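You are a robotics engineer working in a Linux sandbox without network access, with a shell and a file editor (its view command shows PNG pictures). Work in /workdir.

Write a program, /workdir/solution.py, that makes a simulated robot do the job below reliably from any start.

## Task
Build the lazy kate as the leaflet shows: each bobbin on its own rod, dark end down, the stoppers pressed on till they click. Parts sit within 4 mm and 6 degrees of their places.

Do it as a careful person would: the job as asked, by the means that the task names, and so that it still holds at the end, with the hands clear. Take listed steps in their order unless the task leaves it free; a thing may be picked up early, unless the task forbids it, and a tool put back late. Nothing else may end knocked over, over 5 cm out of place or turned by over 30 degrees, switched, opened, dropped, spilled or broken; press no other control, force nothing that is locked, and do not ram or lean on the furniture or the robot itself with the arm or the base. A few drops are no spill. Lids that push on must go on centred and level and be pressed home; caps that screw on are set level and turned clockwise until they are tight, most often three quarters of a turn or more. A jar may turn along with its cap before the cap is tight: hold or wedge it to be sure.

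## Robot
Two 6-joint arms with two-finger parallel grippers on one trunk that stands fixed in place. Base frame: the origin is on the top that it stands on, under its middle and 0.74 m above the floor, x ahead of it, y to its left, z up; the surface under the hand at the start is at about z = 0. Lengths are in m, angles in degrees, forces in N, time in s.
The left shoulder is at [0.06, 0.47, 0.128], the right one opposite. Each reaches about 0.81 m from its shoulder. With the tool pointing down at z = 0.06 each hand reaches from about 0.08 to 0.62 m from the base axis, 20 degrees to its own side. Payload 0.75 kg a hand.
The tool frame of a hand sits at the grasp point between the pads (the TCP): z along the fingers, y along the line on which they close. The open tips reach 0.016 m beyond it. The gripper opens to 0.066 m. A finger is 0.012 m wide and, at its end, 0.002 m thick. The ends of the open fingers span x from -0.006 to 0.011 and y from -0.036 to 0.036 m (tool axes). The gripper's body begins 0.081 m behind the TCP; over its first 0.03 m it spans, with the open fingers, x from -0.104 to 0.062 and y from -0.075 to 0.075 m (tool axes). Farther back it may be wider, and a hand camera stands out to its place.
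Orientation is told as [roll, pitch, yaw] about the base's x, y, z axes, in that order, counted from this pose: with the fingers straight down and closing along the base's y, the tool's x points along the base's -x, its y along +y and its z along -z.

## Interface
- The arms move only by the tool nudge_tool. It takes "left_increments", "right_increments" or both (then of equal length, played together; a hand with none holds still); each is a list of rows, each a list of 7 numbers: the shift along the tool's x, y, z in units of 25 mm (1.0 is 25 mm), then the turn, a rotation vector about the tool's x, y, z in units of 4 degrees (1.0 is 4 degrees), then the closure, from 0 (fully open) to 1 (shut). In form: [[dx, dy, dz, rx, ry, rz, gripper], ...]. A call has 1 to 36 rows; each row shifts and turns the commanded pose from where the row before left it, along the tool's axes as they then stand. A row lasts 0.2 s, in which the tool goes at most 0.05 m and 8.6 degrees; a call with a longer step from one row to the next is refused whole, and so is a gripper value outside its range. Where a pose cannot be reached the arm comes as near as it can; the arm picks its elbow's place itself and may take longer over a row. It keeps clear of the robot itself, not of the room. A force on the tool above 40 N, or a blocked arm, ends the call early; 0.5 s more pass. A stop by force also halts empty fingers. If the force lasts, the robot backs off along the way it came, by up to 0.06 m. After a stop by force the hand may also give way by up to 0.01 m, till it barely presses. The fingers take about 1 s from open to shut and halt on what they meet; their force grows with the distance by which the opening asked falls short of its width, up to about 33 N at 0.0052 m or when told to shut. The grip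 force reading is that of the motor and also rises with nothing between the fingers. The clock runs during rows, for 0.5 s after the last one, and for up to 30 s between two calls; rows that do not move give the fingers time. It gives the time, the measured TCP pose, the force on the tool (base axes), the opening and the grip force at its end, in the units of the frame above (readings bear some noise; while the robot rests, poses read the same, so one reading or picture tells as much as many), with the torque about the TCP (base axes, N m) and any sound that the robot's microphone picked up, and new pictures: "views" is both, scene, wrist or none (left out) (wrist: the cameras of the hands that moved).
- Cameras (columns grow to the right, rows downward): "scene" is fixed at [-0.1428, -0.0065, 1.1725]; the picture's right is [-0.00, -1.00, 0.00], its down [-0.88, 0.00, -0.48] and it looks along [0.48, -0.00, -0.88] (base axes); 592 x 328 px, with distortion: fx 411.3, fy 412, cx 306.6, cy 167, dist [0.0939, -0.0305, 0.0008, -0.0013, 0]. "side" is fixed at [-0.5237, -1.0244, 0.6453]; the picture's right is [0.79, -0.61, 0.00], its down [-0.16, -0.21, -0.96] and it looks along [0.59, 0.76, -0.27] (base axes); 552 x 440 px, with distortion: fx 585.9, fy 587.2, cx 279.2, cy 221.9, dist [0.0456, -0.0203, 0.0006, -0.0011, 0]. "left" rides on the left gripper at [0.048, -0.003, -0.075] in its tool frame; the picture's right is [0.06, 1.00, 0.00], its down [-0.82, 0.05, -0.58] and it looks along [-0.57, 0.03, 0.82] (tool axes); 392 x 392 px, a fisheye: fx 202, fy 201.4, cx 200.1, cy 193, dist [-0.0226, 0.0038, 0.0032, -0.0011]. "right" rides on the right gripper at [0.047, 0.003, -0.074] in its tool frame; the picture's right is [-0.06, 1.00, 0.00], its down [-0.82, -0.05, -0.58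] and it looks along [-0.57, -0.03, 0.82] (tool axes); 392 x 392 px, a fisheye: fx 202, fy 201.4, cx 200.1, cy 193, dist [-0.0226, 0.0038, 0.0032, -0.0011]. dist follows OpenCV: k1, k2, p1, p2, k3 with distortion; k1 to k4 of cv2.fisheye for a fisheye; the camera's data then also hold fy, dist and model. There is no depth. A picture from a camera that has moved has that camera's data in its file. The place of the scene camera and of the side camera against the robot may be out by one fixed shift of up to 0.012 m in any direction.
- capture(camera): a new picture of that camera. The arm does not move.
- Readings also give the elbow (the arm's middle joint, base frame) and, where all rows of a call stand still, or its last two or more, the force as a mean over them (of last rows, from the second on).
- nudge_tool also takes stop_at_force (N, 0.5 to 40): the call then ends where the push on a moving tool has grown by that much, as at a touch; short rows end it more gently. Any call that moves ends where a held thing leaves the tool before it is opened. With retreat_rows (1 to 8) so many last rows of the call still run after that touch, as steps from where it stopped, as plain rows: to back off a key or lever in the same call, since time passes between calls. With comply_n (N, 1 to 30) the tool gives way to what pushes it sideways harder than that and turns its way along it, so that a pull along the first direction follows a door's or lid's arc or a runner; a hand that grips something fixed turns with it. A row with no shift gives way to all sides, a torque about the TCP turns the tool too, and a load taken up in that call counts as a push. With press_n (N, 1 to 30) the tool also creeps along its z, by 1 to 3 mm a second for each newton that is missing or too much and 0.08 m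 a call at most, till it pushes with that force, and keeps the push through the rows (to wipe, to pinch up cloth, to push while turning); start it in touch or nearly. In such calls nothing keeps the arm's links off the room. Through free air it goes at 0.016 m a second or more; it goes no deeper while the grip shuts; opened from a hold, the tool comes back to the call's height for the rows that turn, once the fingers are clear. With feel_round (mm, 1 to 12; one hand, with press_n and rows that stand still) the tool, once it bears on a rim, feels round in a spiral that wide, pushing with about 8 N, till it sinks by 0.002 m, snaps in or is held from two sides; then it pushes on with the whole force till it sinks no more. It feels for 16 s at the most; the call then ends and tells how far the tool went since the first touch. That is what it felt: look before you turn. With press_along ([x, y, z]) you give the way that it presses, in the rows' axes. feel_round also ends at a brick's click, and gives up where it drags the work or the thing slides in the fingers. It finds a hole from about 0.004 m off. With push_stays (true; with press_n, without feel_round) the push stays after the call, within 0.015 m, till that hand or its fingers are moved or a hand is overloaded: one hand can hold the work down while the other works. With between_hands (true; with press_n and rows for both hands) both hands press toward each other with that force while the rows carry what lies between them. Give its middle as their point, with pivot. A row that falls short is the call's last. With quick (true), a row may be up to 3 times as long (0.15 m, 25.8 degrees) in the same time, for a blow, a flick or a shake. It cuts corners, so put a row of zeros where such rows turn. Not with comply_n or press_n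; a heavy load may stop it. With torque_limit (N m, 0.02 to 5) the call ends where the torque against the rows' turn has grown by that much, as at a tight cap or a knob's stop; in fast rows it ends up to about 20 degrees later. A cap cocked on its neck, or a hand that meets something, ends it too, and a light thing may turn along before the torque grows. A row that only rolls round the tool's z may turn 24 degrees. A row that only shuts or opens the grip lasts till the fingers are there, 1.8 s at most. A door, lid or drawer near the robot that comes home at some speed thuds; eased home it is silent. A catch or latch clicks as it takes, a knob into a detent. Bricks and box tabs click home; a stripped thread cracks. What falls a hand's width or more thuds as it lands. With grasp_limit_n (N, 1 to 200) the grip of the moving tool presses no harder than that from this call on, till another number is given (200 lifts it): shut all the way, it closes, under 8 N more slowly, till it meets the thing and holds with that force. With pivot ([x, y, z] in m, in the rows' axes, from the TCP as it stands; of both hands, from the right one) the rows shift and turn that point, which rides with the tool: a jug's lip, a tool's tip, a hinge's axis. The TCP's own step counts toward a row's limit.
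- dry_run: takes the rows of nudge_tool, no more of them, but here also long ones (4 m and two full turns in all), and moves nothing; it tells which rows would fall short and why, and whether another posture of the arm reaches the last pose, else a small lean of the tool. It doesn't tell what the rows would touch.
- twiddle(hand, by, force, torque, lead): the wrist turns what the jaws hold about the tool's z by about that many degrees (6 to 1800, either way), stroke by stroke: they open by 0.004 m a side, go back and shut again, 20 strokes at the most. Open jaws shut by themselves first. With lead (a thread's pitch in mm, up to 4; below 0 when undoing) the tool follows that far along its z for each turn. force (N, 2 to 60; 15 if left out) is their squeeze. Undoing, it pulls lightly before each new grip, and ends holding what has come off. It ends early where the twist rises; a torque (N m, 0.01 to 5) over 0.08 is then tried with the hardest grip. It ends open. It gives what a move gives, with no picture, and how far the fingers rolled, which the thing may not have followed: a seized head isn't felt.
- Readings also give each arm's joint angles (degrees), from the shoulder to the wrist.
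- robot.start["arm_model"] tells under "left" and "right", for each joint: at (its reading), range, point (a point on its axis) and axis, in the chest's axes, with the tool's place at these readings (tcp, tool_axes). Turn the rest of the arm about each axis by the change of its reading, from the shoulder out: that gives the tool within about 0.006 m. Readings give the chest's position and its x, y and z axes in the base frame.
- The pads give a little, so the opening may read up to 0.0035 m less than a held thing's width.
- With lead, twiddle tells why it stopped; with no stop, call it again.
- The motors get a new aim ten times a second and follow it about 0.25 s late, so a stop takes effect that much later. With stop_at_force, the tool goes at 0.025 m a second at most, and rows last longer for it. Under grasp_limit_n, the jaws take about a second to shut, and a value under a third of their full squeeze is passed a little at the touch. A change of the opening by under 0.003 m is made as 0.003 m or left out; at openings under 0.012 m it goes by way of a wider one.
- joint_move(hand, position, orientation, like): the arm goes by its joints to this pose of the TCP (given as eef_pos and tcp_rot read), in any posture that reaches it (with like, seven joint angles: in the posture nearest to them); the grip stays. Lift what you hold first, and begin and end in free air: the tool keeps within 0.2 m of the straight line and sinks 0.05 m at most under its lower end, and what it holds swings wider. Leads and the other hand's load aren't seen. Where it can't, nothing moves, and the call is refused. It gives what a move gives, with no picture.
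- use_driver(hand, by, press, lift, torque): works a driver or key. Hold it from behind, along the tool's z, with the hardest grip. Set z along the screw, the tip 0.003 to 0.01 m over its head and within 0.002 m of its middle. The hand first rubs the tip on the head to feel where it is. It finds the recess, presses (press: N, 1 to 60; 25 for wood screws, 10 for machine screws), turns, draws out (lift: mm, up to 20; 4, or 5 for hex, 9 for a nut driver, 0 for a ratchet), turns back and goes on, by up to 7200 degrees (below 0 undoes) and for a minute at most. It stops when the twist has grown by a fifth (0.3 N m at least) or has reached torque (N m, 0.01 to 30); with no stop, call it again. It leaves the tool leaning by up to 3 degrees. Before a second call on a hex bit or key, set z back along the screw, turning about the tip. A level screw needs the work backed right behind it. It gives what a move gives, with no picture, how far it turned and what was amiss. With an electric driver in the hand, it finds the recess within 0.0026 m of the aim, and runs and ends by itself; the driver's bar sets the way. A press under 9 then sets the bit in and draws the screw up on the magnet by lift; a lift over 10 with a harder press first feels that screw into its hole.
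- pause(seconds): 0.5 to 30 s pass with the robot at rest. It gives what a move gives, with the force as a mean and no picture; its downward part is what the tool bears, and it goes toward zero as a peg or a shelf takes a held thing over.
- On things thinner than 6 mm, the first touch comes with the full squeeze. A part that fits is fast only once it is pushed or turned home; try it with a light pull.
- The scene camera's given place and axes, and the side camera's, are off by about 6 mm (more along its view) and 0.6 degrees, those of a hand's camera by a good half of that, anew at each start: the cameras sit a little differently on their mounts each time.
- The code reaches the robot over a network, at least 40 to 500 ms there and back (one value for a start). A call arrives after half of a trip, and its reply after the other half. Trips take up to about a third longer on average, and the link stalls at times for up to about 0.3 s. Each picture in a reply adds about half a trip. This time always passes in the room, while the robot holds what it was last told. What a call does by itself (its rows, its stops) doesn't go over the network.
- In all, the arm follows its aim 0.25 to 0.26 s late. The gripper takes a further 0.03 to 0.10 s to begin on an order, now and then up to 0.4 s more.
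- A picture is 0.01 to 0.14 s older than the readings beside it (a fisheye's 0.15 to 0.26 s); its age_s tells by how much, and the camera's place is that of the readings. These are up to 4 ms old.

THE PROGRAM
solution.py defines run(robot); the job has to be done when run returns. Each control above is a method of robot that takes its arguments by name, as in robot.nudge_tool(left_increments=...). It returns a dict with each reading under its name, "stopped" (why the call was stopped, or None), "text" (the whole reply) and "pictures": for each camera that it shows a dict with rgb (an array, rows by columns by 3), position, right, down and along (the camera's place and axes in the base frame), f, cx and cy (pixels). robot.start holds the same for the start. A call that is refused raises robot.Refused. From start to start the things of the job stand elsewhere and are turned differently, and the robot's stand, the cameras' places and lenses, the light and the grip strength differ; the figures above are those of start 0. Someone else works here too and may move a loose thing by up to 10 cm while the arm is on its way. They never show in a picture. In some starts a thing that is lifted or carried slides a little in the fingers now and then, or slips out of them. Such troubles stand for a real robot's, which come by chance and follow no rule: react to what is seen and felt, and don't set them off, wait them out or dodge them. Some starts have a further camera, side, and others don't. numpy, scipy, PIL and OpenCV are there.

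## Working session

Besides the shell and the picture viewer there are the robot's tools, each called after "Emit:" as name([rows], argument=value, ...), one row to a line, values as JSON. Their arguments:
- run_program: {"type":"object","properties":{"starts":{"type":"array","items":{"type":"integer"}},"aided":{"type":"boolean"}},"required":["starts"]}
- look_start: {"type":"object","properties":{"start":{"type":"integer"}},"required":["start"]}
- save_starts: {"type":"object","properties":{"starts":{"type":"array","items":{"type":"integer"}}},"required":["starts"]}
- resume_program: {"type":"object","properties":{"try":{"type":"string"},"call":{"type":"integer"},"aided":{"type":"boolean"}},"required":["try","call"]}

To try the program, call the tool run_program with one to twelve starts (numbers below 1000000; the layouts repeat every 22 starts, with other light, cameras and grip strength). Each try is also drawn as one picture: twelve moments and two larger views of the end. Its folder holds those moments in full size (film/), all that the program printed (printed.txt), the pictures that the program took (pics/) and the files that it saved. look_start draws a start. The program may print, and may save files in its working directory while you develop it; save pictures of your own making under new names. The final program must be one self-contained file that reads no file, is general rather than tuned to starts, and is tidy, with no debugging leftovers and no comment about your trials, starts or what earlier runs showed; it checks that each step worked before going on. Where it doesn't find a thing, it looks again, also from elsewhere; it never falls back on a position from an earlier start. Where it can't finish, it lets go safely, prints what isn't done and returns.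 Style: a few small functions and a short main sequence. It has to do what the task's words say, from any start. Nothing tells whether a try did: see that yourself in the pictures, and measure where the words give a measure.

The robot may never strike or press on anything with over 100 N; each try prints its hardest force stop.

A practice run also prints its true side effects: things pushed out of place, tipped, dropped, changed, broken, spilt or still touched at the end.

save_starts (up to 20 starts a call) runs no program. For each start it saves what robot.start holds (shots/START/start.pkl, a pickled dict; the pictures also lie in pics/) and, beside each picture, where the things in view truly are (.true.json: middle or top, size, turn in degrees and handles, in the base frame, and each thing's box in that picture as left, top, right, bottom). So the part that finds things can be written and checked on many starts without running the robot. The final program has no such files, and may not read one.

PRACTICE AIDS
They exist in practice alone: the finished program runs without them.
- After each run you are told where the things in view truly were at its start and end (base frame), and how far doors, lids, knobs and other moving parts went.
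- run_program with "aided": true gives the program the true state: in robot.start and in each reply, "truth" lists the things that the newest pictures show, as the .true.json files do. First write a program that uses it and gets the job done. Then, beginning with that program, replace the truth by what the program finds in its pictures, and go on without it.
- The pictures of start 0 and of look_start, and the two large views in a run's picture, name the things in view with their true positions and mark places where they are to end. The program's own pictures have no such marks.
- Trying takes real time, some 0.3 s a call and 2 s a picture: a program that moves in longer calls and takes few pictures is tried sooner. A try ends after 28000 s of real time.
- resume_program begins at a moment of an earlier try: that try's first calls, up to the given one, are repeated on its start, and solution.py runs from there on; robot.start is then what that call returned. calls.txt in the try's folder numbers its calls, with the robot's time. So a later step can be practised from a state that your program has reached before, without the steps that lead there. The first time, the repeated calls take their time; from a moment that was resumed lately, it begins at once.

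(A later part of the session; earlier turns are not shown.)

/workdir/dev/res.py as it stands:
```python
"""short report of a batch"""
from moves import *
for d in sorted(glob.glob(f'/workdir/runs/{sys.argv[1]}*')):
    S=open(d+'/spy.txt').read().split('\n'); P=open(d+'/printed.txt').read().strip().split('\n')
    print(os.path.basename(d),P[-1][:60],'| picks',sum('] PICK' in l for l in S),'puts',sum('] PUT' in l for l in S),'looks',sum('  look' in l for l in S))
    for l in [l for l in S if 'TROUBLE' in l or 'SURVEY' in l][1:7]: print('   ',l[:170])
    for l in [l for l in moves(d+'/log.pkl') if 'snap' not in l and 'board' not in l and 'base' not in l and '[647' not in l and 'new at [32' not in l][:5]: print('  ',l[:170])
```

Emit:
run_program(starts=[108,117,90,91,96,97,99,100,101,105,107,109], aided=true)

```text
start 108: the program ran to its end; ended at 1449 s after 680 calls; force stops 0; side effects: none; picture: runs/026_start108/film.png
truly, at the start (base frame, m): steel rod middle [0.365, 0.255, 0.088], turned -90.0 degrees; felt brake pad middle [0.275, 0.24, 0.021], turned -90.0 degrees; spinning bobbin middle [0.452, -0.178, 0.058], turned 86.0 degrees; steel rod middle [0.365, 0.31, 0.088], turned -90.0 degrees; felt brake pad middle [0.275, 0.308, 0.021], turned -90.0 degrees; spinning bobbin middle [0.144, -0.172, 0.026], turned -77.0 degrees; steel rod middle [0.365, 0.365, 0.088], turned -90.0 degrees; felt brake pad middle [0.275, 0.376, 0.021], turned -90.0 degrees; spinning bobbin middle [0.436, 0.063, 0.059], turned -29.0 degrees; wooden stopper middle [0.177, 0.157, 0.013], turned -3.0 degrees; wooden stopper middle [0.148, -0.007, 0.013], turned -154.0 degrees; wooden stopper middle [0.347, -0.153, 0.022], turned 171.0 degrees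; napkin basket middle [0.32, -0.56, 0.025], turned -90.0 degrees; yellow t-shirt middle [0.324, 0.734, 0.039], its own corners (two of the hem, then the upper outer ends) [[0.265, 0.728, 0.006], [0.306, 0.733, 0.005], [0.361, 0.636, 0.005], [0.278, 0.81, 0.005]], the middle of its top edge [0.417, 0.727, 0.005], 20% lying open; shirt basket middle [0.32, 0.732, 0.025], turned -90.0 degrees; leaflet middle [0.526, 0.093, 0.473], turned -90.0 degrees
truly, at the end (base frame, m): steel rod middle [0.325, -0.015, 0.092], turned 177.0 degrees; felt brake pad middle [0.326, 0.071, 0.043], turned 33.0 degrees; spinning bobbin middle [0.325, 0.155, 0.097], turned 162.0 degrees; steel rod middle [0.325, 0.07, 0.092], turned -175.0 degrees; felt brake pad middle [0.326, 0.155, 0.043], turned 9.0 degrees; spinning bobbin middle [0.325, 0.071, 0.097], turned 41.0 degrees; steel rod middle [0.325, 0.155, 0.092], turned -131.0 degrees; felt brake pad middle [0.326, -0.015, 0.043], turned 33.0 degrees; spinning bobbin middle [0.325, -0.015, 0.097], turned 11.0 degrees; wooden stopper middle [0.325, 0.07, 0.168], turned -6.0 degrees; wooden stopper middle [0.325, -0.015, 0.168], turned -174.0 degrees; wooden stopper middle [0.325, 0.155, 0.168], turned 121.0 degrees; napkin basket middle [0.32, -0.56, 0.025], turned -90.0 degrees; lazy kate board middle [0.325, 0.07, 0.016], turned -90.0 degrees; lazy kate base middle [0.325, 0.07, 0.024], turned -90.0 degrees; leaflet middle [0.526, 0.093, 0.473], turned -90.0 degrees
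The lazy kate is built.

start 117: the program ran to its end; ended at 1326 s after 650 calls; force stops 0; side effects: none; picture: runs/026_start117/film.png
truly, at the start (base frame, m): steel rod middle [0.365, 0.255, 0.088], turned -90.0 degrees; felt brake pad middle [0.275, 0.24, 0.021], turned -90.0 degrees; spinning bobbin middle [0.399, -0.316, 0.05], turned 101.0 degrees; steel rod middle [0.365, 0.31, 0.088], turned -90.0 degrees; felt brake pad middle [0.275, 0.308, 0.021], turned -90.0 degrees; spinning bobbin middle [0.238, -0.106, 0.059], turned 82.0 degrees; steel rod middle [0.365, 0.365, 0.088], turned -90.0 degrees; felt brake pad middle [0.275, 0.376, 0.021], turned -90.0 degrees; spinning bobbin middle [0.415, -0.046, 0.059], turned -170.0 degrees; wooden stopper middle [0.126, 0.143, 0.013], turned 131.0 degrees; wooden stopper middle [0.246, -0.043, 0.022], turned 43.0 degrees; wooden stopper middle [0.129, -0.013, 0.013], turned 94.0 degrees; napkin basket middle [0.32, -0.56, 0.025], turned -90.0 degrees; leaflet middle [0.529, 0.051, 0.473], turned -89.0 degrees; lazy kate base middle [0.325, 0.07, 0.024], turned -90.0 degrees; lazy kate board middle [0.325, 0.07, 0.016], turned -90.0 degrees
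truly, at the end (base frame, m): steel rod middle [0.325, -0.015, 0.092], turned -141.0 degrees; felt brake pad middle [0.325, -0.015, 0.043], turned -106.0 degrees; spinning bobbin middle [0.325, 0.155, 0.097], turned -88.0 degrees; steel rod middle [0.325, 0.07, 0.092], turned 160.0 degrees; felt brake pad middle [0.324, 0.07, 0.043], turned -102.0 degrees; spinning bobbin middle [0.325, 0.069, 0.097], turned 134.0 degrees; steel rod middle [0.325, 0.155, 0.092], turned 149.0 degrees; felt brake pad middle [0.325, 0.155, 0.043], turned 32.0 degrees; spinning bobbin middle [0.326, -0.016, 0.097], turned -164.0 degrees; wooden stopper middle [0.325, -0.015, 0.168], turned 91.0 degrees; wooden stopper middle [0.325, 0.07, 0.168], turned 22.0 degrees; wooden stopper middle [0.325, 0.155, 0.168], turned 144.0 degrees; napkin basket middle [0.32, -0.56, 0.025], turned -90.0 degrees; lazy kate board middle [0.325, 0.07, 0.016], turned -90.0 degrees; lazy kate base middle [0.325, 0.07, 0.024], turned -90.0 degrees; yellow t-shirt middle [0.324, 0.734, 0.039], its own corners (two of the hem, then the upper outer ends) [[0.265, 0.728, 0.006], [0.306, 0.733, 0.005], [0.361, 0.636, 0.005], [0.278, 0.81, 0.005]], the middle of its top edge [0.417, 0.727, 0.005], 20% lying open
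truly, parts that move: label printer lid turns from 0 (shut) to 100 (open) degrees: -0 at the start, -0 to -0 on the way, -0 at the end; ball winder spindle turns from 0 (shut) to 360 (open) degrees: 0 at the start, 0 to 0 on the way, 0 at the end
Trying again, as the orange bobbin is not where it should be.
The lazy kate is built.

start 90: the program ran to its end; ended at 1517 s after 666 calls; force stops 0; side effects: none; picture: runs/026_start90/film.png
truly, at the start (base frame, m): steel rod middle [0.365, 0.255, 0.088], turned -90.0 degrees; felt brake pad middle [0.275, 0.24, 0.021], turned -90.0 degrees; spinning bobbin middle [0.392, -0.246, 0.059], turned -54.0 degrees; steel rod middle [0.365, 0.31, 0.088], turned -90.0 degrees; felt brake pad middle [0.275, 0.308, 0.021], turned -90.0 degrees; spinning bobbin middle [0.144, -0.186, 0.05], turned -140.0 degrees; steel rod middle [0.365, 0.365, 0.088], turned -90.0 degrees; felt brake pad middle [0.275, 0.376, 0.021], turned -90.0 degrees; spinning bobbin middle [0.469, -0.071, 0.054], turned 142.0 degrees; wooden stopper middle [0.137, 0.118, 0.013], turned 120.0 degrees; wooden stopper middle [0.184, -0.074, 0.013], turned 88.0 degrees; wooden stopper middle [0.103, 0.04, 0.013], turned 2.0 degrees; napkin basket middle [0.32, -0.56, 0.025], turned -90.0 degrees; leaflet middle [0.521, 0.065, 0.473], turned -89.0 degrees; lazy kate base middle [0.325, 0.07, 0.024], turned -90.0 degrees; lazy kate board middle [0.325, 0.07, 0.016], turned -90.0 degrees
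truly, at the end (base frame, m): steel rod middle [0.325, -0.015, 0.092], turned 175.0 degrees; felt brake pad middle [0.325, 0.07, 0.043], turned -80.0 degrees; spinning bobbin middle [0.326, 0.155, 0.097], turned -52.0 degrees; steel rod middle [0.325, 0.07, 0.092], turned 179.0 degrees; felt brake pad middle [0.326, 0.154, 0.043], turned -103.0 degrees; spinning bobbin middle [0.325, 0.07, 0.097], turned -60.0 degrees; steel rod middle [0.326, 0.155, 0.092], turned -138.0 degrees; felt brake pad middle [0.326, -0.015, 0.043], turned 10.0 degrees; spinning bobbin middle [0.326, -0.015, 0.097], turned -121.0 degrees; wooden stopper middle [0.325, -0.015, 0.168], turned 98.0 degrees; wooden stopper middle [0.326, 0.155, 0.168], turned 78.0 degrees; wooden stopper middle [0.325, 0.07, 0.168], turned -57.0 degrees; napkin basket middle [0.32, -0.56, 0.025], turned -90.0 degrees; lazy kate board middle [0.325, 0.07, 0.016], turned -90.0 degrees; lazy kate base middle [0.325, 0.07, 0.024], turned -90.0 degrees; yellow t-shirt middle [0.324, 0.734, 0.039], its own corners (two of the hem, then the upper outer ends) [[0.265, 0.728, 0.006], [0.306, 0.733, 0.005], [0.361, 0.636, 0.005], [0.278, 0.81, 0.005]], the middle of its top edge [0.417, 0.727, 0.005], 20% lying open
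truly, parts that move: label printer lid turns from 0 (shut) to 100 (open) degrees: -0 at the start, -0 to -0 on the way, -0 at the end
Trying again, as the stopper is not where it should be.
The lazy kate is built.

start 91: the program ran to its end; ended at 1279 s after 616 calls; force stops 0; side effects: none; picture: runs/026_start91/film.png
truly, at the start (base frame, m): steel rod middle [0.365, 0.255, 0.088], turned -90.0 degrees; felt brake pad middle [0.275, 0.24, 0.021], turned -90.0 degrees; spinning bobbin middle [0.345, -0.196, 0.059], turned 149.0 degrees; steel rod middle [0.365, 0.31, 0.088], turned -90.0 degrees; felt brake pad middle [0.275, 0.308, 0.021], turned -90.0 degrees; spinning bobbin middle [0.224, -0.117, 0.059], turned 61.0 degrees; steel rod middle [0.365, 0.365, 0.088], turned -90.0 degrees; felt brake pad middle [0.275, 0.376, 0.021], turned -90.0 degrees; spinning bobbin middle [0.467, 0.07, 0.055], turned 8.0 degrees; wooden stopper middle [0.178, 0.138, 0.013], turned 151.0 degrees; wooden stopper middle [0.219, 0.045, 0.022], turned 94.0 degrees; wooden stopper middle [0.217, -0.031, 0.022], turned -153.0 degrees; napkin basket middle [0.32, -0.56, 0.025], turned -90.0 degrees; yellow t-shirt middle [0.324, 0.734, 0.039], its own corners (two of the hem, then the upper outer ends) [[0.265, 0.728, 0.006], [0.306, 0.733, 0.005], [0.361, 0.636, 0.005], [0.278, 0.81, 0.005]], the middle of its top edge [0.417, 0.727, 0.005], 20% lying open; shirt basket middle [0.32, 0.732, 0.025], turned -90.0 degrees; snap tube middle [0.77, 0.515, 0.326], turned -153.0 degrees
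truly, at the end (base frame, m): steel rod middle [0.325, -0.015, 0.092], turned -141.0 degrees; felt brake pad middle [0.325, 0.069, 0.043], turned 32.0 degrees; spinning bobbin middle [0.325, 0.156, 0.097], turned 101.0 degrees; steel rod middle [0.325, 0.07, 0.092], turned 150.0 degrees; felt brake pad middle [0.325, 0.155, 0.043], turned 9.0 degrees; spinning bobbin middle [0.325, 0.071, 0.097], turned 118.0 degrees; steel rod middle [0.325, 0.155, 0.092], turned -42.0 degrees; felt brake pad middle [0.326, -0.015, 0.043], turned 2.0 degrees; spinning bobbin middle [0.325, -0.015, 0.097], turned 67.0 degrees; wooden stopper middle [0.325, 0.07, 0.168], turned 145.0 degrees; wooden stopper middle [0.325, 0.155, 0.168], turned 95.0 degrees; wooden stopper middle [0.325, -0.015, 0.168], turned -81.0 degrees; napkin basket middle [0.32, -0.56, 0.025], turned -90.0 degrees; lazy kate board middle [0.325, 0.07, 0.016], turned -90.0 degrees; lazy kate base middle [0.325, 0.07, 0.024], turned -90.0 degrees; leaflet middle [0.522, 0.083, 0.473], turned -92.0 degrees
truly, parts that move: label printer lid turns from 0 (shut) to 100 (open) degrees: -0 at the start, -0 to -0 on the way, -0 at the end
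Trying again, as the stopper is not where it should be.
The lazy kate is built.

start 96: the program ran to its end; ended at 1660 s after 675 calls; force stops 0; side effects: none; picture: runs/026_start96/film.png
truly, at the start (base frame, m): steel rod middle [0.365, 0.255, 0.088], turned -90.0 degrees; felt brake pad middle [0.275, 0.24, 0.021], turned -90.0 degrees; spinning bobbin middle [0.37, -0.253, 0.059], turned -74.0 degrees; steel rod middle [0.365, 0.31, 0.088], turned -90.0 degrees; felt brake pad middle [0.275, 0.308, 0.021], turned -90.0 degrees; spinning bobbin middle [0.283, -0.122, 0.059], turned 2.0 degrees; steel rod middle [0.365, 0.365, 0.088], turned -90.0 degrees; felt brake pad middle [0.275, 0.376, 0.021], turned -90.0 degrees; spinning bobbin middle [0.425, -0.003, 0.059], turned -43.0 degrees; wooden stopper middle [0.23, 0.138, 0.022], turned 96.0 degrees; wooden stopper middle [0.142, 0.088, 0.013], turned -171.0 degrees; wooden stopper middle [0.22, -0.024, 0.022], turned -104.0 degrees; napkin basket middle [0.32, -0.56, 0.025], turned -90.0 degrees; leaflet middle [0.526, 0.069, 0.473], turned -91.0 degrees; lazy kate base middle [0.325, 0.07, 0.024], turned -90.0 degrees; lazy kate board middle [0.325, 0.07, 0.016], turned -90.0 degrees
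truly, at the end (base frame, m): steel rod middle [0.325, -0.015, 0.092], turned -145.0 degrees; felt brake pad middle [0.325, -0.015, 0.043], turned -100.0 degrees; spinning bobbin middle [0.326, 0.154, 0.097], turned 15.0 degrees; steel rod middle [0.325, 0.071, 0.092], turned -102.0 degrees; felt brake pad middle [0.325, 0.071, 0.043], turned -103.0 degrees; spinning bobbin middle [0.326, 0.071, 0.097], turned 30.0 degrees; steel rod middle [0.325, 0.155, 0.092], turned -126.0 degrees; felt brake pad middle [0.325, 0.155, 0.043], turned -77.0 degrees; spinning bobbin middle [0.325, -0.015, 0.097], turned -152.0 degrees; wooden stopper middle [0.325, 0.155, 0.168], turned 55.0 degrees; wooden stopper middle [0.325, 0.071, 0.168], turned 168.0 degrees; wooden stopper middle [0.325, -0.015, 0.168], turned -96.0 degrees; napkin basket middle [0.32, -0.56, 0.025], turned -90.0 degrees; lazy kate board middle [0.325, 0.07, 0.016], turned -90.0 degrees; lazy kate base middle [0.325, 0.07, 0.024], turned -90.0 degrees; yellow t-shirt middle [0.324, 0.734, 0.039], its own corners (two of the hem, then the upper outer ends) [[0.265, 0.728, 0.006], [0.306, 0.733, 0.005], [0.361, 0.636, 0.005], [0.278, 0.81, 0.005]], the middle of its top edge [0.417, 0.727, 0.005], 20% lying open
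truly, parts that move: label printer lid turns from 0 (shut) to 100 (open) degrees: -0 at the start, -0 to -0 on the way, -0 at the end
The lazy kate is built.

start 97: the program ran to its end; ended at 1322 s after 624 calls; force stops 0; side effects: none; picture: runs/026_start97/film.png
truly, at the start (base frame, m): steel rod middle [0.365, 0.255, 0.088], turned -90.0 degrees; felt brake pad middle [0.275, 0.24, 0.021], turned -90.0 degrees; spinning bobbin middle [0.374, -0.232, 0.059], turned 14.0 degrees; steel rod middle [0.365, 0.31, 0.088], turned -90.0 degrees; felt brake pad middle [0.275, 0.308, 0.021], turned -90.0 degrees; spinning bobbin middle [0.262, -0.144, 0.059], turned 144.0 degrees; steel rod middle [0.365, 0.365, 0.088], turned -90.0 degrees; felt brake pad middle [0.275, 0.376, 0.021], turned -90.0 degrees; spinning bobbin middle [0.469, -0.006, 0.057], turned 4.0 degrees; wooden stopper middle [0.168, 0.119, 0.013], turned 117.0 degrees; wooden stopper middle [0.159, -0.031, 0.013], turned 54.0 degrees; wooden stopper middle [0.329, -0.106, 0.022], turned -101.0 degrees; napkin basket middle [0.32, -0.56, 0.025], turned -90.0 degrees; yellow t-shirt middle [0.324, 0.734, 0.039], its own corners (two of the hem, then the upper outer ends) [[0.265, 0.728, 0.006], [0.306, 0.733, 0.005], [0.361, 0.636, 0.005], [0.278, 0.81, 0.005]], the middle of its top edge [0.417, 0.727, 0.005], 20% lying open; leaflet middle [0.523, 0.089, 0.473], turned -91.0 degrees; shirt basket middle [0.32, 0.732, 0.025], turned -90.0 degrees
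truly, at the end (base frame, m): steel rod middle [0.325, -0.015, 0.092], turned -141.0 degrees; felt brake pad middle [0.326, 0.07, 0.043], turned -80.0 degrees; spinning bobbin middle [0.326, 0.155, 0.097], turned 91.0 degrees; steel rod middle [0.325, 0.07, 0.092], turned 158.0 degrees; felt brake pad middle [0.325, 0.154, 0.043], turned 147.0 degrees; spinning bobbin middle [0.326, 0.07, 0.097], turned -155.0 degrees; steel rod middle [0.325, 0.155, 0.092], turned -101.0 degrees; felt brake pad middle [0.326, -0.015, 0.043], turned 12.0 degrees; spinning bobbin middle [0.326, -0.015, 0.097], turned -48.0 degrees; wooden stopper middle [0.325, -0.015, 0.168], turned 98.0 degrees; wooden stopper middle [0.325, 0.07, 0.168], turned 76.0 degrees; wooden stopper middle [0.325, 0.155, 0.168], turned -170.0 degrees; napkin basket middle [0.32, -0.56, 0.025], turned -90.0 degrees; yellow t-shirt middle [0.324, 0.734, 0.039], its own corners (two of the hem, then the upper outer ends) [[0.265, 0.728, 0.006], [0.306, 0.733, 0.005], [0.361, 0.636, 0.005], [0.278, 0.81, 0.005]], the middle of its top edge [0.417, 0.727, 0.005], 20% lying open; lazy kate board middle [0.325, 0.07, 0.016], turned -90.0 degrees; lazy kate base middle [0.325, 0.07, 0.024], turned -90.0 degrees
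truly, parts that move: label printer lid turns from 0 (shut) to 100 (open) degrees: -0 at the start, -0 to -0 on the way, -0 at the end
The lazy kate is built.

start 99: the program ran to its end; ended at 1372 s after 623 calls; force stops 0; side effects: none; picture: runs/026_start99/film.png
truly, at the start (base frame, m): steel rod middle [0.365, 0.255, 0.088], turned -90.0 degrees; felt brake pad middle [0.275, 0.24, 0.021], turned -90.0 degrees; spinning bobbin middle [0.344, -0.34, 0.05], turned -116.0 degrees; steel rod middle [0.365, 0.31, 0.088], turned -90.0 degrees; felt brake pad middle [0.275, 0.308, 0.021], turned -90.0 degrees; spinning bobbin middle [0.118, -0.161, 0.05], turned 17.0 degrees; steel rod middle [0.365, 0.365, 0.088], turned -90.0 degrees; felt brake pad middle [0.275, 0.376, 0.021], turned -90.0 degrees; spinning bobbin middle [0.463, -0.056, 0.055], turned 136.0 degrees; wooden stopper middle [0.158, 0.141, 0.013], turned -169.0 degrees; wooden stopper middle [0.144, -0.046, 0.013], turned 142.0 degrees; wooden stopper middle [0.155, 0.054, 0.013], turned 2.0 degrees; napkin basket middle [0.32, -0.56, 0.025], turned -90.0 degrees; yellow t-shirt middle [0.324, 0.734, 0.039], its own corners (two of the hem, then the upper outer ends) [[0.265, 0.728, 0.006], [0.306, 0.733, 0.005], [0.361, 0.636, 0.005], [0.278, 0.81, 0.005]], the middle of its top edge [0.417, 0.727, 0.005], 20% lying open; shirt basket middle [0.32, 0.732, 0.025], turned -90.0 degrees
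truly, at the end (base frame, m): steel rod middle [0.325, -0.015, 0.092], turned -180.0 degrees; felt brake pad middle [0.325, 0.07, 0.043], turned -80.0 degrees; spinning bobbin middle [0.325, 0.154, 0.097], turned -18.0 degrees; steel rod middle [0.325, 0.07, 0.092], turned -180.0 degrees; felt brake pad middle [0.326, 0.155, 0.043], turned -103.0 degrees; spinning bobbin middle [0.326, 0.069, 0.097], turned 113.0 degrees; steel rod middle [0.325, 0.155, 0.092], turned -59.0 degrees; felt brake pad middle [0.326, -0.015, 0.043], turned 34.0 degrees; spinning bobbin middle [0.325, -0.015, 0.097], turned -136.0 degrees; wooden stopper middle [0.325, 0.07, 0.168], turned 168.0 degrees; wooden stopper middle [0.325, 0.155, 0.168], turned -178.0 degrees; wooden stopper middle [0.325, -0.015, 0.168], turned -17.0 degrees; napkin basket middle [0.32, -0.56, 0.025], turned -90.0 degrees; lazy kate board middle [0.325, 0.07, 0.016], turned -90.0 degrees; lazy kate base middle [0.325, 0.07, 0.024], turned -90.0 degrees; yellow t-shirt middle [0.324, 0.734, 0.039], its own corners (two of the hem, then the upper outer ends) [[0.265, 0.728, 0.006], [0.306, 0.733, 0.005], [0.361, 0.636, 0.005], [0.278, 0.81, 0.005]], the middle of its top edge [0.417, 0.727, 0.005], 20% lying open
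The lazy kate is built.

start 100: the program ran to its end; ended at 1384 s after 588 calls; force stops 0; side effects: none; picture: runs/026_start100/film.png
truly, at the start (base frame, m): steel rod middle [0.365, 0.255, 0.088], turned -90.0 degrees; felt brake pad middle [0.275, 0.24, 0.021], turned -90.0 degrees; spinning bobbin middle [0.447, -0.295, 0.054], turned -140.0 degrees; steel rod middle [0.365, 0.31, 0.088], turned -90.0 degrees; felt brake pad middle [0.275, 0.308, 0.021], turned -90.0 degrees; spinning bobbin middle [0.234, -0.132, 0.059], turned 1.0 degrees; steel rod middle [0.365, 0.365, 0.088], turned -90.0 degrees; felt brake pad middle [0.275, 0.376, 0.021], turned -90.0 degrees; spinning bobbin middle [0.401, -0.151, 0.059], turned -171.0 degrees; wooden stopper middle [0.14, 0.141, 0.013], turned 84.0 degrees; wooden stopper middle [0.152, 0.028, 0.013], turned -80.0 degrees; wooden stopper middle [0.249, 0.086, 0.022], turned -161.0 degrees; napkin basket middle [0.32, -0.56, 0.025], turned -90.0 degrees; leaflet middle [0.529, 0.08, 0.473], turned -90.0 degrees; yellow t-shirt middle [0.324, 0.734, 0.039], its own corners (two of the hem, then the upper outer ends) [[0.265, 0.728, 0.006], [0.306, 0.733, 0.005], [0.361, 0.636, 0.005], [0.278, 0.81, 0.005]], the middle of its top edge [0.417, 0.727, 0.005], 20% lying open; shirt basket middle [0.32, 0.732, 0.025], turned -90.0 degrees
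truly, at the end (base frame, m): steel rod middle [0.325, -0.015, 0.092], turned 179.0 degrees; felt brake pad middle [0.326, -0.015, 0.043], turned -101.0 degrees; spinning bobbin middle [0.325, 0.155, 0.097], turned 30.0 degrees; steel rod middle [0.325, 0.07, 0.092], turned 178.0 degrees; felt brake pad middle [0.326, 0.07, 0.043], turned -102.0 degrees; spinning bobbin middle [0.325, 0.07, 0.097], turned 62.0 degrees; steel rod middle [0.325, 0.155, 0.092], turned -43.0 degrees; felt brake pad middle [0.326, 0.154, 0.043], turned 32.0 degrees; spinning bobbin middle [0.325, -0.015, 0.097], turned -155.0 degrees; wooden stopper middle [0.325, 0.07, 0.168], turned 44.0 degrees; wooden stopper middle [0.325, -0.015, 0.168], turned -102.0 degrees; wooden stopper middle [0.325, 0.155, 0.168], turned 169.0 degrees; napkin basket middle [0.32, -0.56, 0.025], turned -90.0 degrees; lazy kate board middle [0.325, 0.07, 0.016], turned -90.0 degrees; lazy kate base middle [0.325, 0.07, 0.024], turned -90.0 degrees; leaflet middle [0.529, 0.08, 0.473], turned -90.0 degrees
truly, parts that move: ball winder spindle turns from 0 (shut) to 360 (open) degrees: 0 at the start, 0 to 0 on the way, 0 at the end
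The lazy kate is built.

start 101: the program ran to its end; ended at 1348 s after 634 calls; force stops 0; side effects: none; picture: runs/026_start101/film.png
truly, at the start (base frame, m): steel rod middle [0.365, 0.255, 0.088], turned -90.0 degrees; felt brake pad middle [0.275, 0.24, 0.021], turned -90.0 degrees; spinning bobbin middle [0.357, -0.255, 0.059], turned -132.0 degrees; steel rod middle [0.365, 0.31, 0.088], turned -90.0 degrees; felt brake pad middle [0.275, 0.308, 0.021], turned -90.0 degrees; spinning bobbin middle [0.12, -0.083, 0.05], turned 161.0 degrees; steel rod middle [0.365, 0.365, 0.088], turned -90.0 degrees; felt brake pad middle [0.275, 0.376, 0.021], turned -90.0 degrees; spinning bobbin middle [0.451, -0.142, 0.058], turned -113.0 degrees; wooden stopper middle [0.087, 0.114, 0.013], turned 90.0 degrees; wooden stopper middle [0.191, 0.016, 0.013], turned -89.0 degrees; wooden stopper middle [0.126, 0.027, 0.013], turned 136.0 degrees; napkin basket middle [0.32, -0.56, 0.025], turned -90.0 degrees; leaflet middle [0.522, 0.059, 0.473], turned -88.0 degrees; lazy kate base middle [0.325, 0.07, 0.024], turned -90.0 degrees; lazy kate board middle [0.325, 0.07, 0.016], turned -90.0 degrees
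truly, at the end (base frame, m): steel rod middle [0.325, -0.015, 0.092], turned 179.0 degrees; felt brake pad middle [0.325, 0.07, 0.043], turned -80.0 degrees; spinning bobbin middle [0.326, 0.155, 0.097], turned -18.0 degrees; steel rod middle [0.325, 0.07, 0.092], turned -121.0 degrees; felt brake pad middle [0.326, 0.156, 0.043], turned -102.0 degrees; spinning bobbin middle [0.325, 0.07, 0.097], turned -93.0 degrees; steel rod middle [0.326, 0.155, 0.092], turned -100.0 degrees; spinning bobbin middle [0.325, -0.016, 0.097], turned 0.0 degrees; wooden stopper middle [0.325, -0.015, 0.168], turned 11.0 degrees; wooden stopper middle [0.326, 0.155, 0.168], turned -109.0 degrees; wooden stopper middle [0.325, 0.07, 0.168], turned 156.0 degrees; napkin basket middle [0.32, -0.56, 0.025], turned -90.0 degrees; lazy kate board middle [0.325, 0.07, 0.016], turned -90.0 degrees; lazy kate base middle [0.325, 0.07, 0.024], turned -90.0 degrees; yellow t-shirt middle [0.324, 0.734, 0.039], its own corners (two of the hem, then the upper outer ends) [[0.265, 0.728, 0.006], [0.306, 0.733, 0.005], [0.361, 0.636, 0.005], [0.278, 0.81, 0.005]], the middle of its top edge [0.417, 0.727, 0.005], 20% lying open; shirt basket middle [0.32, 0.732, 0.025], turned -90.0 degrees
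truly, parts that move: label printer lid turns from 0 (shut) to 100 (open) degrees: -0 at the start, -0 to -0 on the way, -0 at the end
Trying again, as the right arm was stopped: stopped in row 26 (right hand): the held thing left the tool; the commanded pose is now the measured one.
The lazy kate is built.

start 105: the program ran to its end; ended at 1374 s after 648 calls; force stops 0; side effects: none; picture: runs/026_start105/film.png
truly, at the start (base frame, m): steel rod middle [0.365, 0.255, 0.088], turned -90.0 degrees; felt brake pad middle [0.275, 0.24, 0.021], turned -90.0 degrees; spinning bobbin middle [0.384, -0.305, 0.05], turned 104.0 degrees; steel rod middle [0.365, 0.31, 0.088], turned -90.0 degrees; felt brake pad middle [0.275, 0.308, 0.021], turned -90.0 degrees; spinning bobbin middle [0.245, -0.159, 0.059], turned -45.0 degrees; steel rod middle [0.365, 0.365, 0.088], turned -90.0 degrees; felt brake pad middle [0.275, 0.376, 0.021], turned -90.0 degrees; spinning bobbin middle [0.437, -0.025, 0.059], turned 153.0 degrees; wooden stopper middle [0.23, 0.147, 0.022], turned 75.0 degrees; wooden stopper middle [0.156, 0.094, 0.013], turned 92.0 degrees; wooden stopper middle [0.231, -0.05, 0.022], turned 67.0 degrees; napkin basket middle [0.32, -0.56, 0.025], turned -90.0 degrees; yellow t-shirt middle [0.324, 0.734, 0.039], its own corners (two of the hem, then the upper outer ends) [[0.265, 0.728, 0.006], [0.306, 0.733, 0.005], [0.361, 0.636, 0.005], [0.278, 0.81, 0.005]], the middle of its top edge [0.417, 0.727, 0.005], 20% lying open; shirt basket middle [0.32, 0.732, 0.025], turned -90.0 degrees
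truly, at the end (base frame, m): steel rod middle [0.325, -0.015, 0.092], turned -139.0 degrees; felt brake pad middle [0.325, -0.015, 0.043], turned -91.0 degrees; spinning bobbin middle [0.326, 0.155, 0.097], turned 16.0 degrees; steel rod middle [0.325, 0.07, 0.092], turned -110.0 degrees; felt brake pad middle [0.325, 0.07, 0.043], turned -103.0 degrees; spinning bobbin middle [0.326, 0.071, 0.097], turned 29.0 degrees; steel rod middle [0.325, 0.155, 0.092], turned -154.0 degrees; felt brake pad middle [0.325, 0.154, 0.043], turned 31.0 degrees; spinning bobbin middle [0.325, -0.014, 0.097], turned 153.0 degrees; wooden stopper middle [0.325, 0.07, 0.168], turned 84.0 degrees; wooden stopper middle [0.325, -0.015, 0.168], turned 72.0 degrees; wooden stopper middle [0.325, 0.155, 0.168], turned 66.0 degrees; napkin basket middle [0.32, -0.56, 0.025], turned -90.0 degrees; lazy kate board middle [0.325, 0.07, 0.016], turned -90.0 degrees; lazy kate base middle [0.325, 0.07, 0.024], turned -90.0 degrees; yellow t-shirt middle [0.324, 0.734, 0.039], its own corners (two of the hem, then the upper outer ends) [[0.265, 0.728, 0.006], [0.306, 0.733, 0.005], [0.361, 0.636, 0.005], [0.278, 0.81, 0.005]], the middle of its top edge [0.417, 0.727, 0.005], 20% lying open
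truly, parts that move: label printer lid turns from 0 (shut) to 100 (open) degrees: -0 at the start, -0 to -0 on the way, -0 at the end
The lazy kate is built.

start 107: the program ran to its end; ended at 1457 s after 631 calls; force stops 0; side effects: none; picture: runs/026_start107/film.png
truly, at the start (base frame, m): steel rod middle [0.365, 0.205, 0.088], turned -90.0 degrees; felt brake pad middle [0.275, 0.19, 0.021], turned -90.0 degrees; spinning bobbin middle [0.405, -0.261, 0.059], turned 93.0 degrees; steel rod middle [0.365, 0.26, 0.088], turned -90.0 degrees; felt brake pad middle [0.275, 0.258, 0.021], turned -90.0 degrees; spinning bobbin middle [0.211, -0.17, 0.059], turned 126.0 degrees; steel rod middle [0.365, 0.315, 0.088], turned -90.0 degrees; felt brake pad middle [0.275, 0.326, 0.021], turned -90.0 degrees; spinning bobbin middle [0.418, -0.061, 0.059], turned -177.0 degrees; wooden stopper middle [0.247, 0.105, 0.022], turned -76.0 degrees; wooden stopper middle [0.122, -0.078, 0.013], turned 150.0 degrees; wooden stopper middle [0.097, 0.019, 0.013], turned -128.0 degrees; napkin basket middle [0.32, -0.61, 0.025], turned -90.0 degrees; yellow t-shirt middle [0.324, 0.684, 0.039], its own corners (two of the hem, then the upper outer ends) [[0.265, 0.678, 0.006], [0.306, 0.683, 0.005], [0.361, 0.586, 0.005], [0.278, 0.76, 0.005]], the middle of its top edge [0.417, 0.677, 0.005], 20% lying open; shirt basket middle [0.32, 0.682, 0.025], turned -90.0 degrees
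truly, at the end (base frame, m): steel rod middle [0.325, -0.065, 0.092], turned -142.0 degrees; felt brake pad middle [0.325, -0.065, 0.043], turned -108.0 degrees; spinning bobbin middle [0.324, 0.105, 0.097], turned -153.0 degrees; steel rod middle [0.325, 0.02, 0.092], turned -136.0 degrees; felt brake pad middle [0.325, 0.02, 0.043], turned -104.0 degrees; spinning bobbin middle [0.326, 0.019, 0.097], turned -171.0 degrees; steel rod middle [0.325, 0.105, 0.092], turned -131.0 degrees; felt brake pad middle [0.325, 0.105, 0.043], turned -78.0 degrees; spinning bobbin middle [0.325, -0.065, 0.097], turned 119.0 degrees; wooden stopper middle [0.325, -0.065, 0.168], turned -56.0 degrees; wooden stopper middle [0.325, 0.02, 0.168], turned -150.0 degrees; wooden stopper middle [0.325, 0.105, 0.168], turned 163.0 degrees; napkin basket middle [0.32, -0.61, 0.025], turned -90.0 degrees; yellow t-shirt middle [0.324, 0.684, 0.039], its own corners (two of the hem, then the upper outer ends) [[0.265, 0.678, 0.006], [0.306, 0.683, 0.005], [0.361, 0.586, 0.005], [0.278, 0.76, 0.005]], the middle of its top edge [0.417, 0.677, 0.005], 20% lying open; shirt basket middle [0.32, 0.682, 0.025], turned -90.0 degrees; lazy kate board middle [0.325, 0.02, 0.016], turned -90.0 degrees
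The lazy kate is built.

start 109: the program ran to its end; ended at 1421 s after 614 calls; force stops 0; side effects: none; picture: runs/026_start109/film.png
truly, at the start (base frame, m): steel rod middle [0.365, 0.255, 0.088], turned -90.0 degrees; felt brake pad middle [0.275, 0.24, 0.021], turned -90.0 degrees; spinning bobbin middle [0.433, -0.3, 0.05], turned 100.0 degrees; steel rod middle [0.365, 0.31, 0.088], turned -90.0 degrees; felt brake pad middle [0.275, 0.308, 0.021], turned -90.0 degrees; spinning bobbin middle [0.225, -0.107, 0.059], turned -132.0 degrees; steel rod middle [0.365, 0.365, 0.088], turned -90.0 degrees; felt brake pad middle [0.275, 0.376, 0.021], turned -90.0 degrees; spinning bobbin middle [0.425, -0.054, 0.059], turned 95.0 degrees; wooden stopper middle [0.168, 0.126, 0.013], turned -163.0 degrees; wooden stopper middle [0.144, 0.06, 0.013], turned 110.0 degrees; wooden stopper middle [0.247, 0.054, 0.022], turned 93.0 degrees; napkin basket middle [0.32, -0.56, 0.025], turned -90.0 degrees; leaflet middle [0.523, 0.053, 0.473], turned -92.0 degrees; lazy kate base middle [0.325, 0.07, 0.024], turned -90.0 degrees; lazy kate board middle [0.325, 0.07, 0.016], turned -90.0 degrees
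truly, at the end (base frame, m): steel rod middle [0.325, -0.015, 0.092], turned -180.0 degrees; felt brake pad middle [0.324, -0.015, 0.043], turned -101.0 degrees; spinning bobbin middle [0.325, 0.154, 0.097], turned -99.0 degrees; steel rod middle [0.325, 0.07, 0.092], turned 178.0 degrees; felt brake pad middle [0.325, 0.07, 0.043], turned -102.0 degrees; spinning bobbin middle [0.325, 0.07, 0.097], turned -75.0 degrees; steel rod middle [0.325, 0.155, 0.092], turned 162.0 degrees; felt brake pad middle [0.326, 0.155, 0.043], turned 32.0 degrees; spinning bobbin middle [0.326, -0.015, 0.097], turned 105.0 degrees; wooden stopper middle [0.325, -0.015, 0.168], turned 177.0 degrees; wooden stopper middle [0.325, 0.07, 0.168], turned 78.0 degrees; wooden stopper middle [0.325, 0.155, 0.168], turned 81.0 degrees; napkin basket middle [0.32, -0.56, 0.025], turned -90.0 degrees; lazy kate board middle [0.325, 0.07, 0.016], turned -90.0 degrees; lazy kate base middle [0.325, 0.07, 0.024], turned -90.0 degrees; yellow t-shirt middle [0.324, 0.734, 0.039], its own corners (two of the hem, then the upper outer ends) [[0.265, 0.728, 0.006], [0.306, 0.733, 0.005], [0.361, 0.636, 0.005], [0.278, 0.81, 0.005]], the middle of its top edge [0.417, 0.727, 0.005], 20% lying open
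truly, parts that move: ball winder spindle turns from 0 (shut) to 360 (open) degrees: 0 at the start, 0 to 0 on the way, 0 at the end
The lazy kate is built.
```

```bash
cd /workdir; cd dev; timeout 400 python3 res.py 026 | grep -v "SURVEY" | cut -c1-140; grep -h MISSING ../runs/026_*/spy.txt | cut -c1-110; grep "SEATED" ../runs/026_start101/spy.txt | cut -c1-90
```

```text
026_start100 The lazy kate is built. | picks 13 puts 1 looks 163
026_start101 The lazy kate is built. | picks 13 puts 1 looks 170
    [399 871s] TROUBLE in carry the right arm was stopped: stopped in row 26 (right hand): the held thing left the tool; the commanded pose 
     398 STOP stopped in row 26 (right hand): the held thing left the tool; the commanded pose is now th
     406 t884 bobbin new at [ 145. -124.   50.] hand 348 mm away
026_start105 The lazy kate is built. | picks 13 puts 1 looks 178
026_start107 The lazy kate is built. | picks 13 puts 1 looks 173
026_start108 The lazy kate is built. | picks 14 puts 2 looks 183
026_start109 The lazy kate is built. | picks 13 puts 1 looks 167
026_start117 The lazy kate is built. | picks 14 puts 1 looks 174
    [377 784s] TROUBLE in pick the orange bobbin is not where it should be
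     377 t784 bobbin new at [ 449. -353.   50.] hand 90 mm away
026_start90 The lazy kate is built. | picks 14 puts 1 looks 184
    [541 1240s] TROUBLE in pick the stopper is not where it should be
026_start91 The lazy kate is built. | picks 14 puts 1 looks 163
    [430 922s] TROUBLE in pick the stopper is not where it should be
     430 t922 stopper new at [243. -95.  22.] hand 111 mm away
026_start96 The lazy kate is built. | picks 14 puts 2 looks 190
026_start97 The lazy kate is built. | picks 14 puts 2 looks 171
026_start99 The lazy kate is built. | picks 13 puts 1 looks 168
[183 402s]   MISSING 1 ['orange bobbin l0.4/0 e[  9.9 -10.    0.7]']
[234 506s]   MISSING 1 ['teal bobbin l7.0/8 e[ 9.7 -9.3  0.1]']
[331 708s]   MISSING 1 ['teal bobbin l7.0/8 e[ 9.7 -9.3  0.1]']
[232 489s]   MISSING 1 ['stopper l0.1/0 e[-5.2  3.7 -0.3]']
[414 885s]   MISSING 1 ['stopper l0.1/0 e[-5.1  3.6 -0.7]']
[525 1125s]   MISSING 1 ['stopper l0.1/0 e[-5.1  3.6 -0.7]']
[134 295s]   MISSING 1 ['grey bobbin l0.2/0 e[ 1.7 -4.9  0.3]']
[277 626s]   MISSING 1 ['stopper l0.0/0 e[ 2.  -4.4 -0.9]']
[333 768s]   MISSING 1 ['teal bobbin l0.7/0 e[ 2.7 -4.4  0.1]', 'orange bobbin l0.3/0 e[ 2.3 -5.2  0.6]']
[97 231s]   MISSING 1 ['rod l0.0/0 e[-4.  -3.7 -0. ]']
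[477 1061s]   MISSING 1 ['stopper l0.1/0 e[-8.6 -4.  -1. ]']
[517 1142s]   MISSING 1 ['stopper l0.1/0 e[-8.6 -4.  -1. ]']
[568 1232s]   MISSING 1 ['stopper l0.1/0 e[-8.6 -4.  -1. ]']
[181 438s]   MISSING 1 ['orange bobbin l1.1/0 e[-0.1  6.4  1.6]']
[225 542s]   MISSING 1 ['orange bobbin l1.1/0 e[-0.1  6.4  1.6]']
[321 765s]   MISSING 1 ['orange bobbin l1.1/0 e[-0.1  6.4  1.6]']
[97 201s]   MISSING 1 ['stopper l0.1/0 e[11.5  8.9 -0.8]']
[142 299s]   MISSING 1 ['stopper l0.1/0 e[11.5  8.9 -0.8]']
[224 465s]   MISSING 1 ['teal bobbin l0.5/0 e[12.6 10.5  0.3]']
[320 662s]   MISSING 1 ['teal bobbin l0.5/0 e[12.6 10.5  0.3]']
[186 413s]   MISSING 1 ['grey bobbin l0.0/0 e[  8.8 -11.    0.1]']
[318 711s]   MISSING 1 ['teal bobbin l10.3/11 e[  8.9 -11.1   1.2]']
[204 442s]   MISSING 1 ['orange bobbin l0.4/0 e[10.3  5.2  0.2]']
[481 1023s]   MISSING 1 ['stopper l0.1/0 e[ 7.6  2.7 -0.8]']
[226 554s]   MISSING 1 ['stopper l0.0/0 e[-14.8  -2.2  -0.9]']
[155 345s]   MISSING 1 ['felt pad l0.0/0 e[-10.6 -15.7  -0. ]']
[248 535s]   MISSING 1 ['orange bobbin l0.4/0 e[ -5.8 -14.6   0.6]']
[503 1074s]   MISSING 1 ['stopper l0.0/0 e[ -6.8 -15.5  -0.9]']
[53 123s]   MISSING 1 ['rod l0.0/0 e[ -1.7 -12.7  -0. ]']
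[177 407s]   MISSING 1 ['stopper l0.1/0 e[ -0.6 -14.4  -0.6]']
[228 513s]   MISSING 1 ['teal bobbin l11.6/13 e[  0.9 -11.9  -0.3]']
[276 614s]   MISSING 1 ['teal bobbin l11.6/13 e[  0.9 -11.9  -0.3]']
[328 738s]   MISSING 1 ['teal bobbin l11.6/13 e[  0.9 -11.9  -0.3]']
[63 146s] SEATED ([0.325, -0.015, 0.092], 0, [0.017, 0.167]) False
[102 224s] SEATED ([0.325, 0.07, 0.092], 0, [0.017, 0.167]) False
[137 291s] SEATED ([0.325, 0.155, 0.092], 0, [0.017, 0.167]) False
[182 402s] SEATED ([0.326, -0.014, 0.043], 0, [0.039, 0.047]) False
[233 506s] SEATED ([0.325, 0.07, 0.043], 0, [0.039, 0.047]) False
[284 608s] SEATED ([0.326, 0.156, 0.043], 0, [0.039, 0.047]) False
[330 708s] SEATED ([0.326, 0.07, 0.097], 0, [0.047, 0.147]) False
[382 822s] SEATED ([0.324, -0.016, 0.097], 0, [0.047, 0.147]) False
[461 995s] SEATED ([0.326, 0.155, 0.097], 0, [0.047, 0.147]) False
[498 1073s] SEATED ([0.325, -0.015, 0.169], 0, [0.156, 0.182]) False
[553 1182s] SEATED ([0.324, 0.07, 0.169], 0, [0.156, 0.182]) False
[605 1280s] SEATED ([0.325, 0.155, 0.169], 0, [0.156, 0.182]) False
```

```bash
cd /workdir; ls; wc -l kate.py; cat solution.py; diff kate.py kate_026.py && echo same
```

```text
__pycache__
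build.py
dev
kate.py
kate_019.py
kate_020.py
kate_026.py
pics
runs
sheet.py
shots
solution.py
src
start0
tile.py
up.py
v
1511 kate.py
import sys, shutil; sys.path.insert(0,'/workdir/dev')
from shim import dev_run
shutil.copy('/workdir/kate.py','kate_used.py')
def run(robot): dev_run(robot,limit=2600)
same
```

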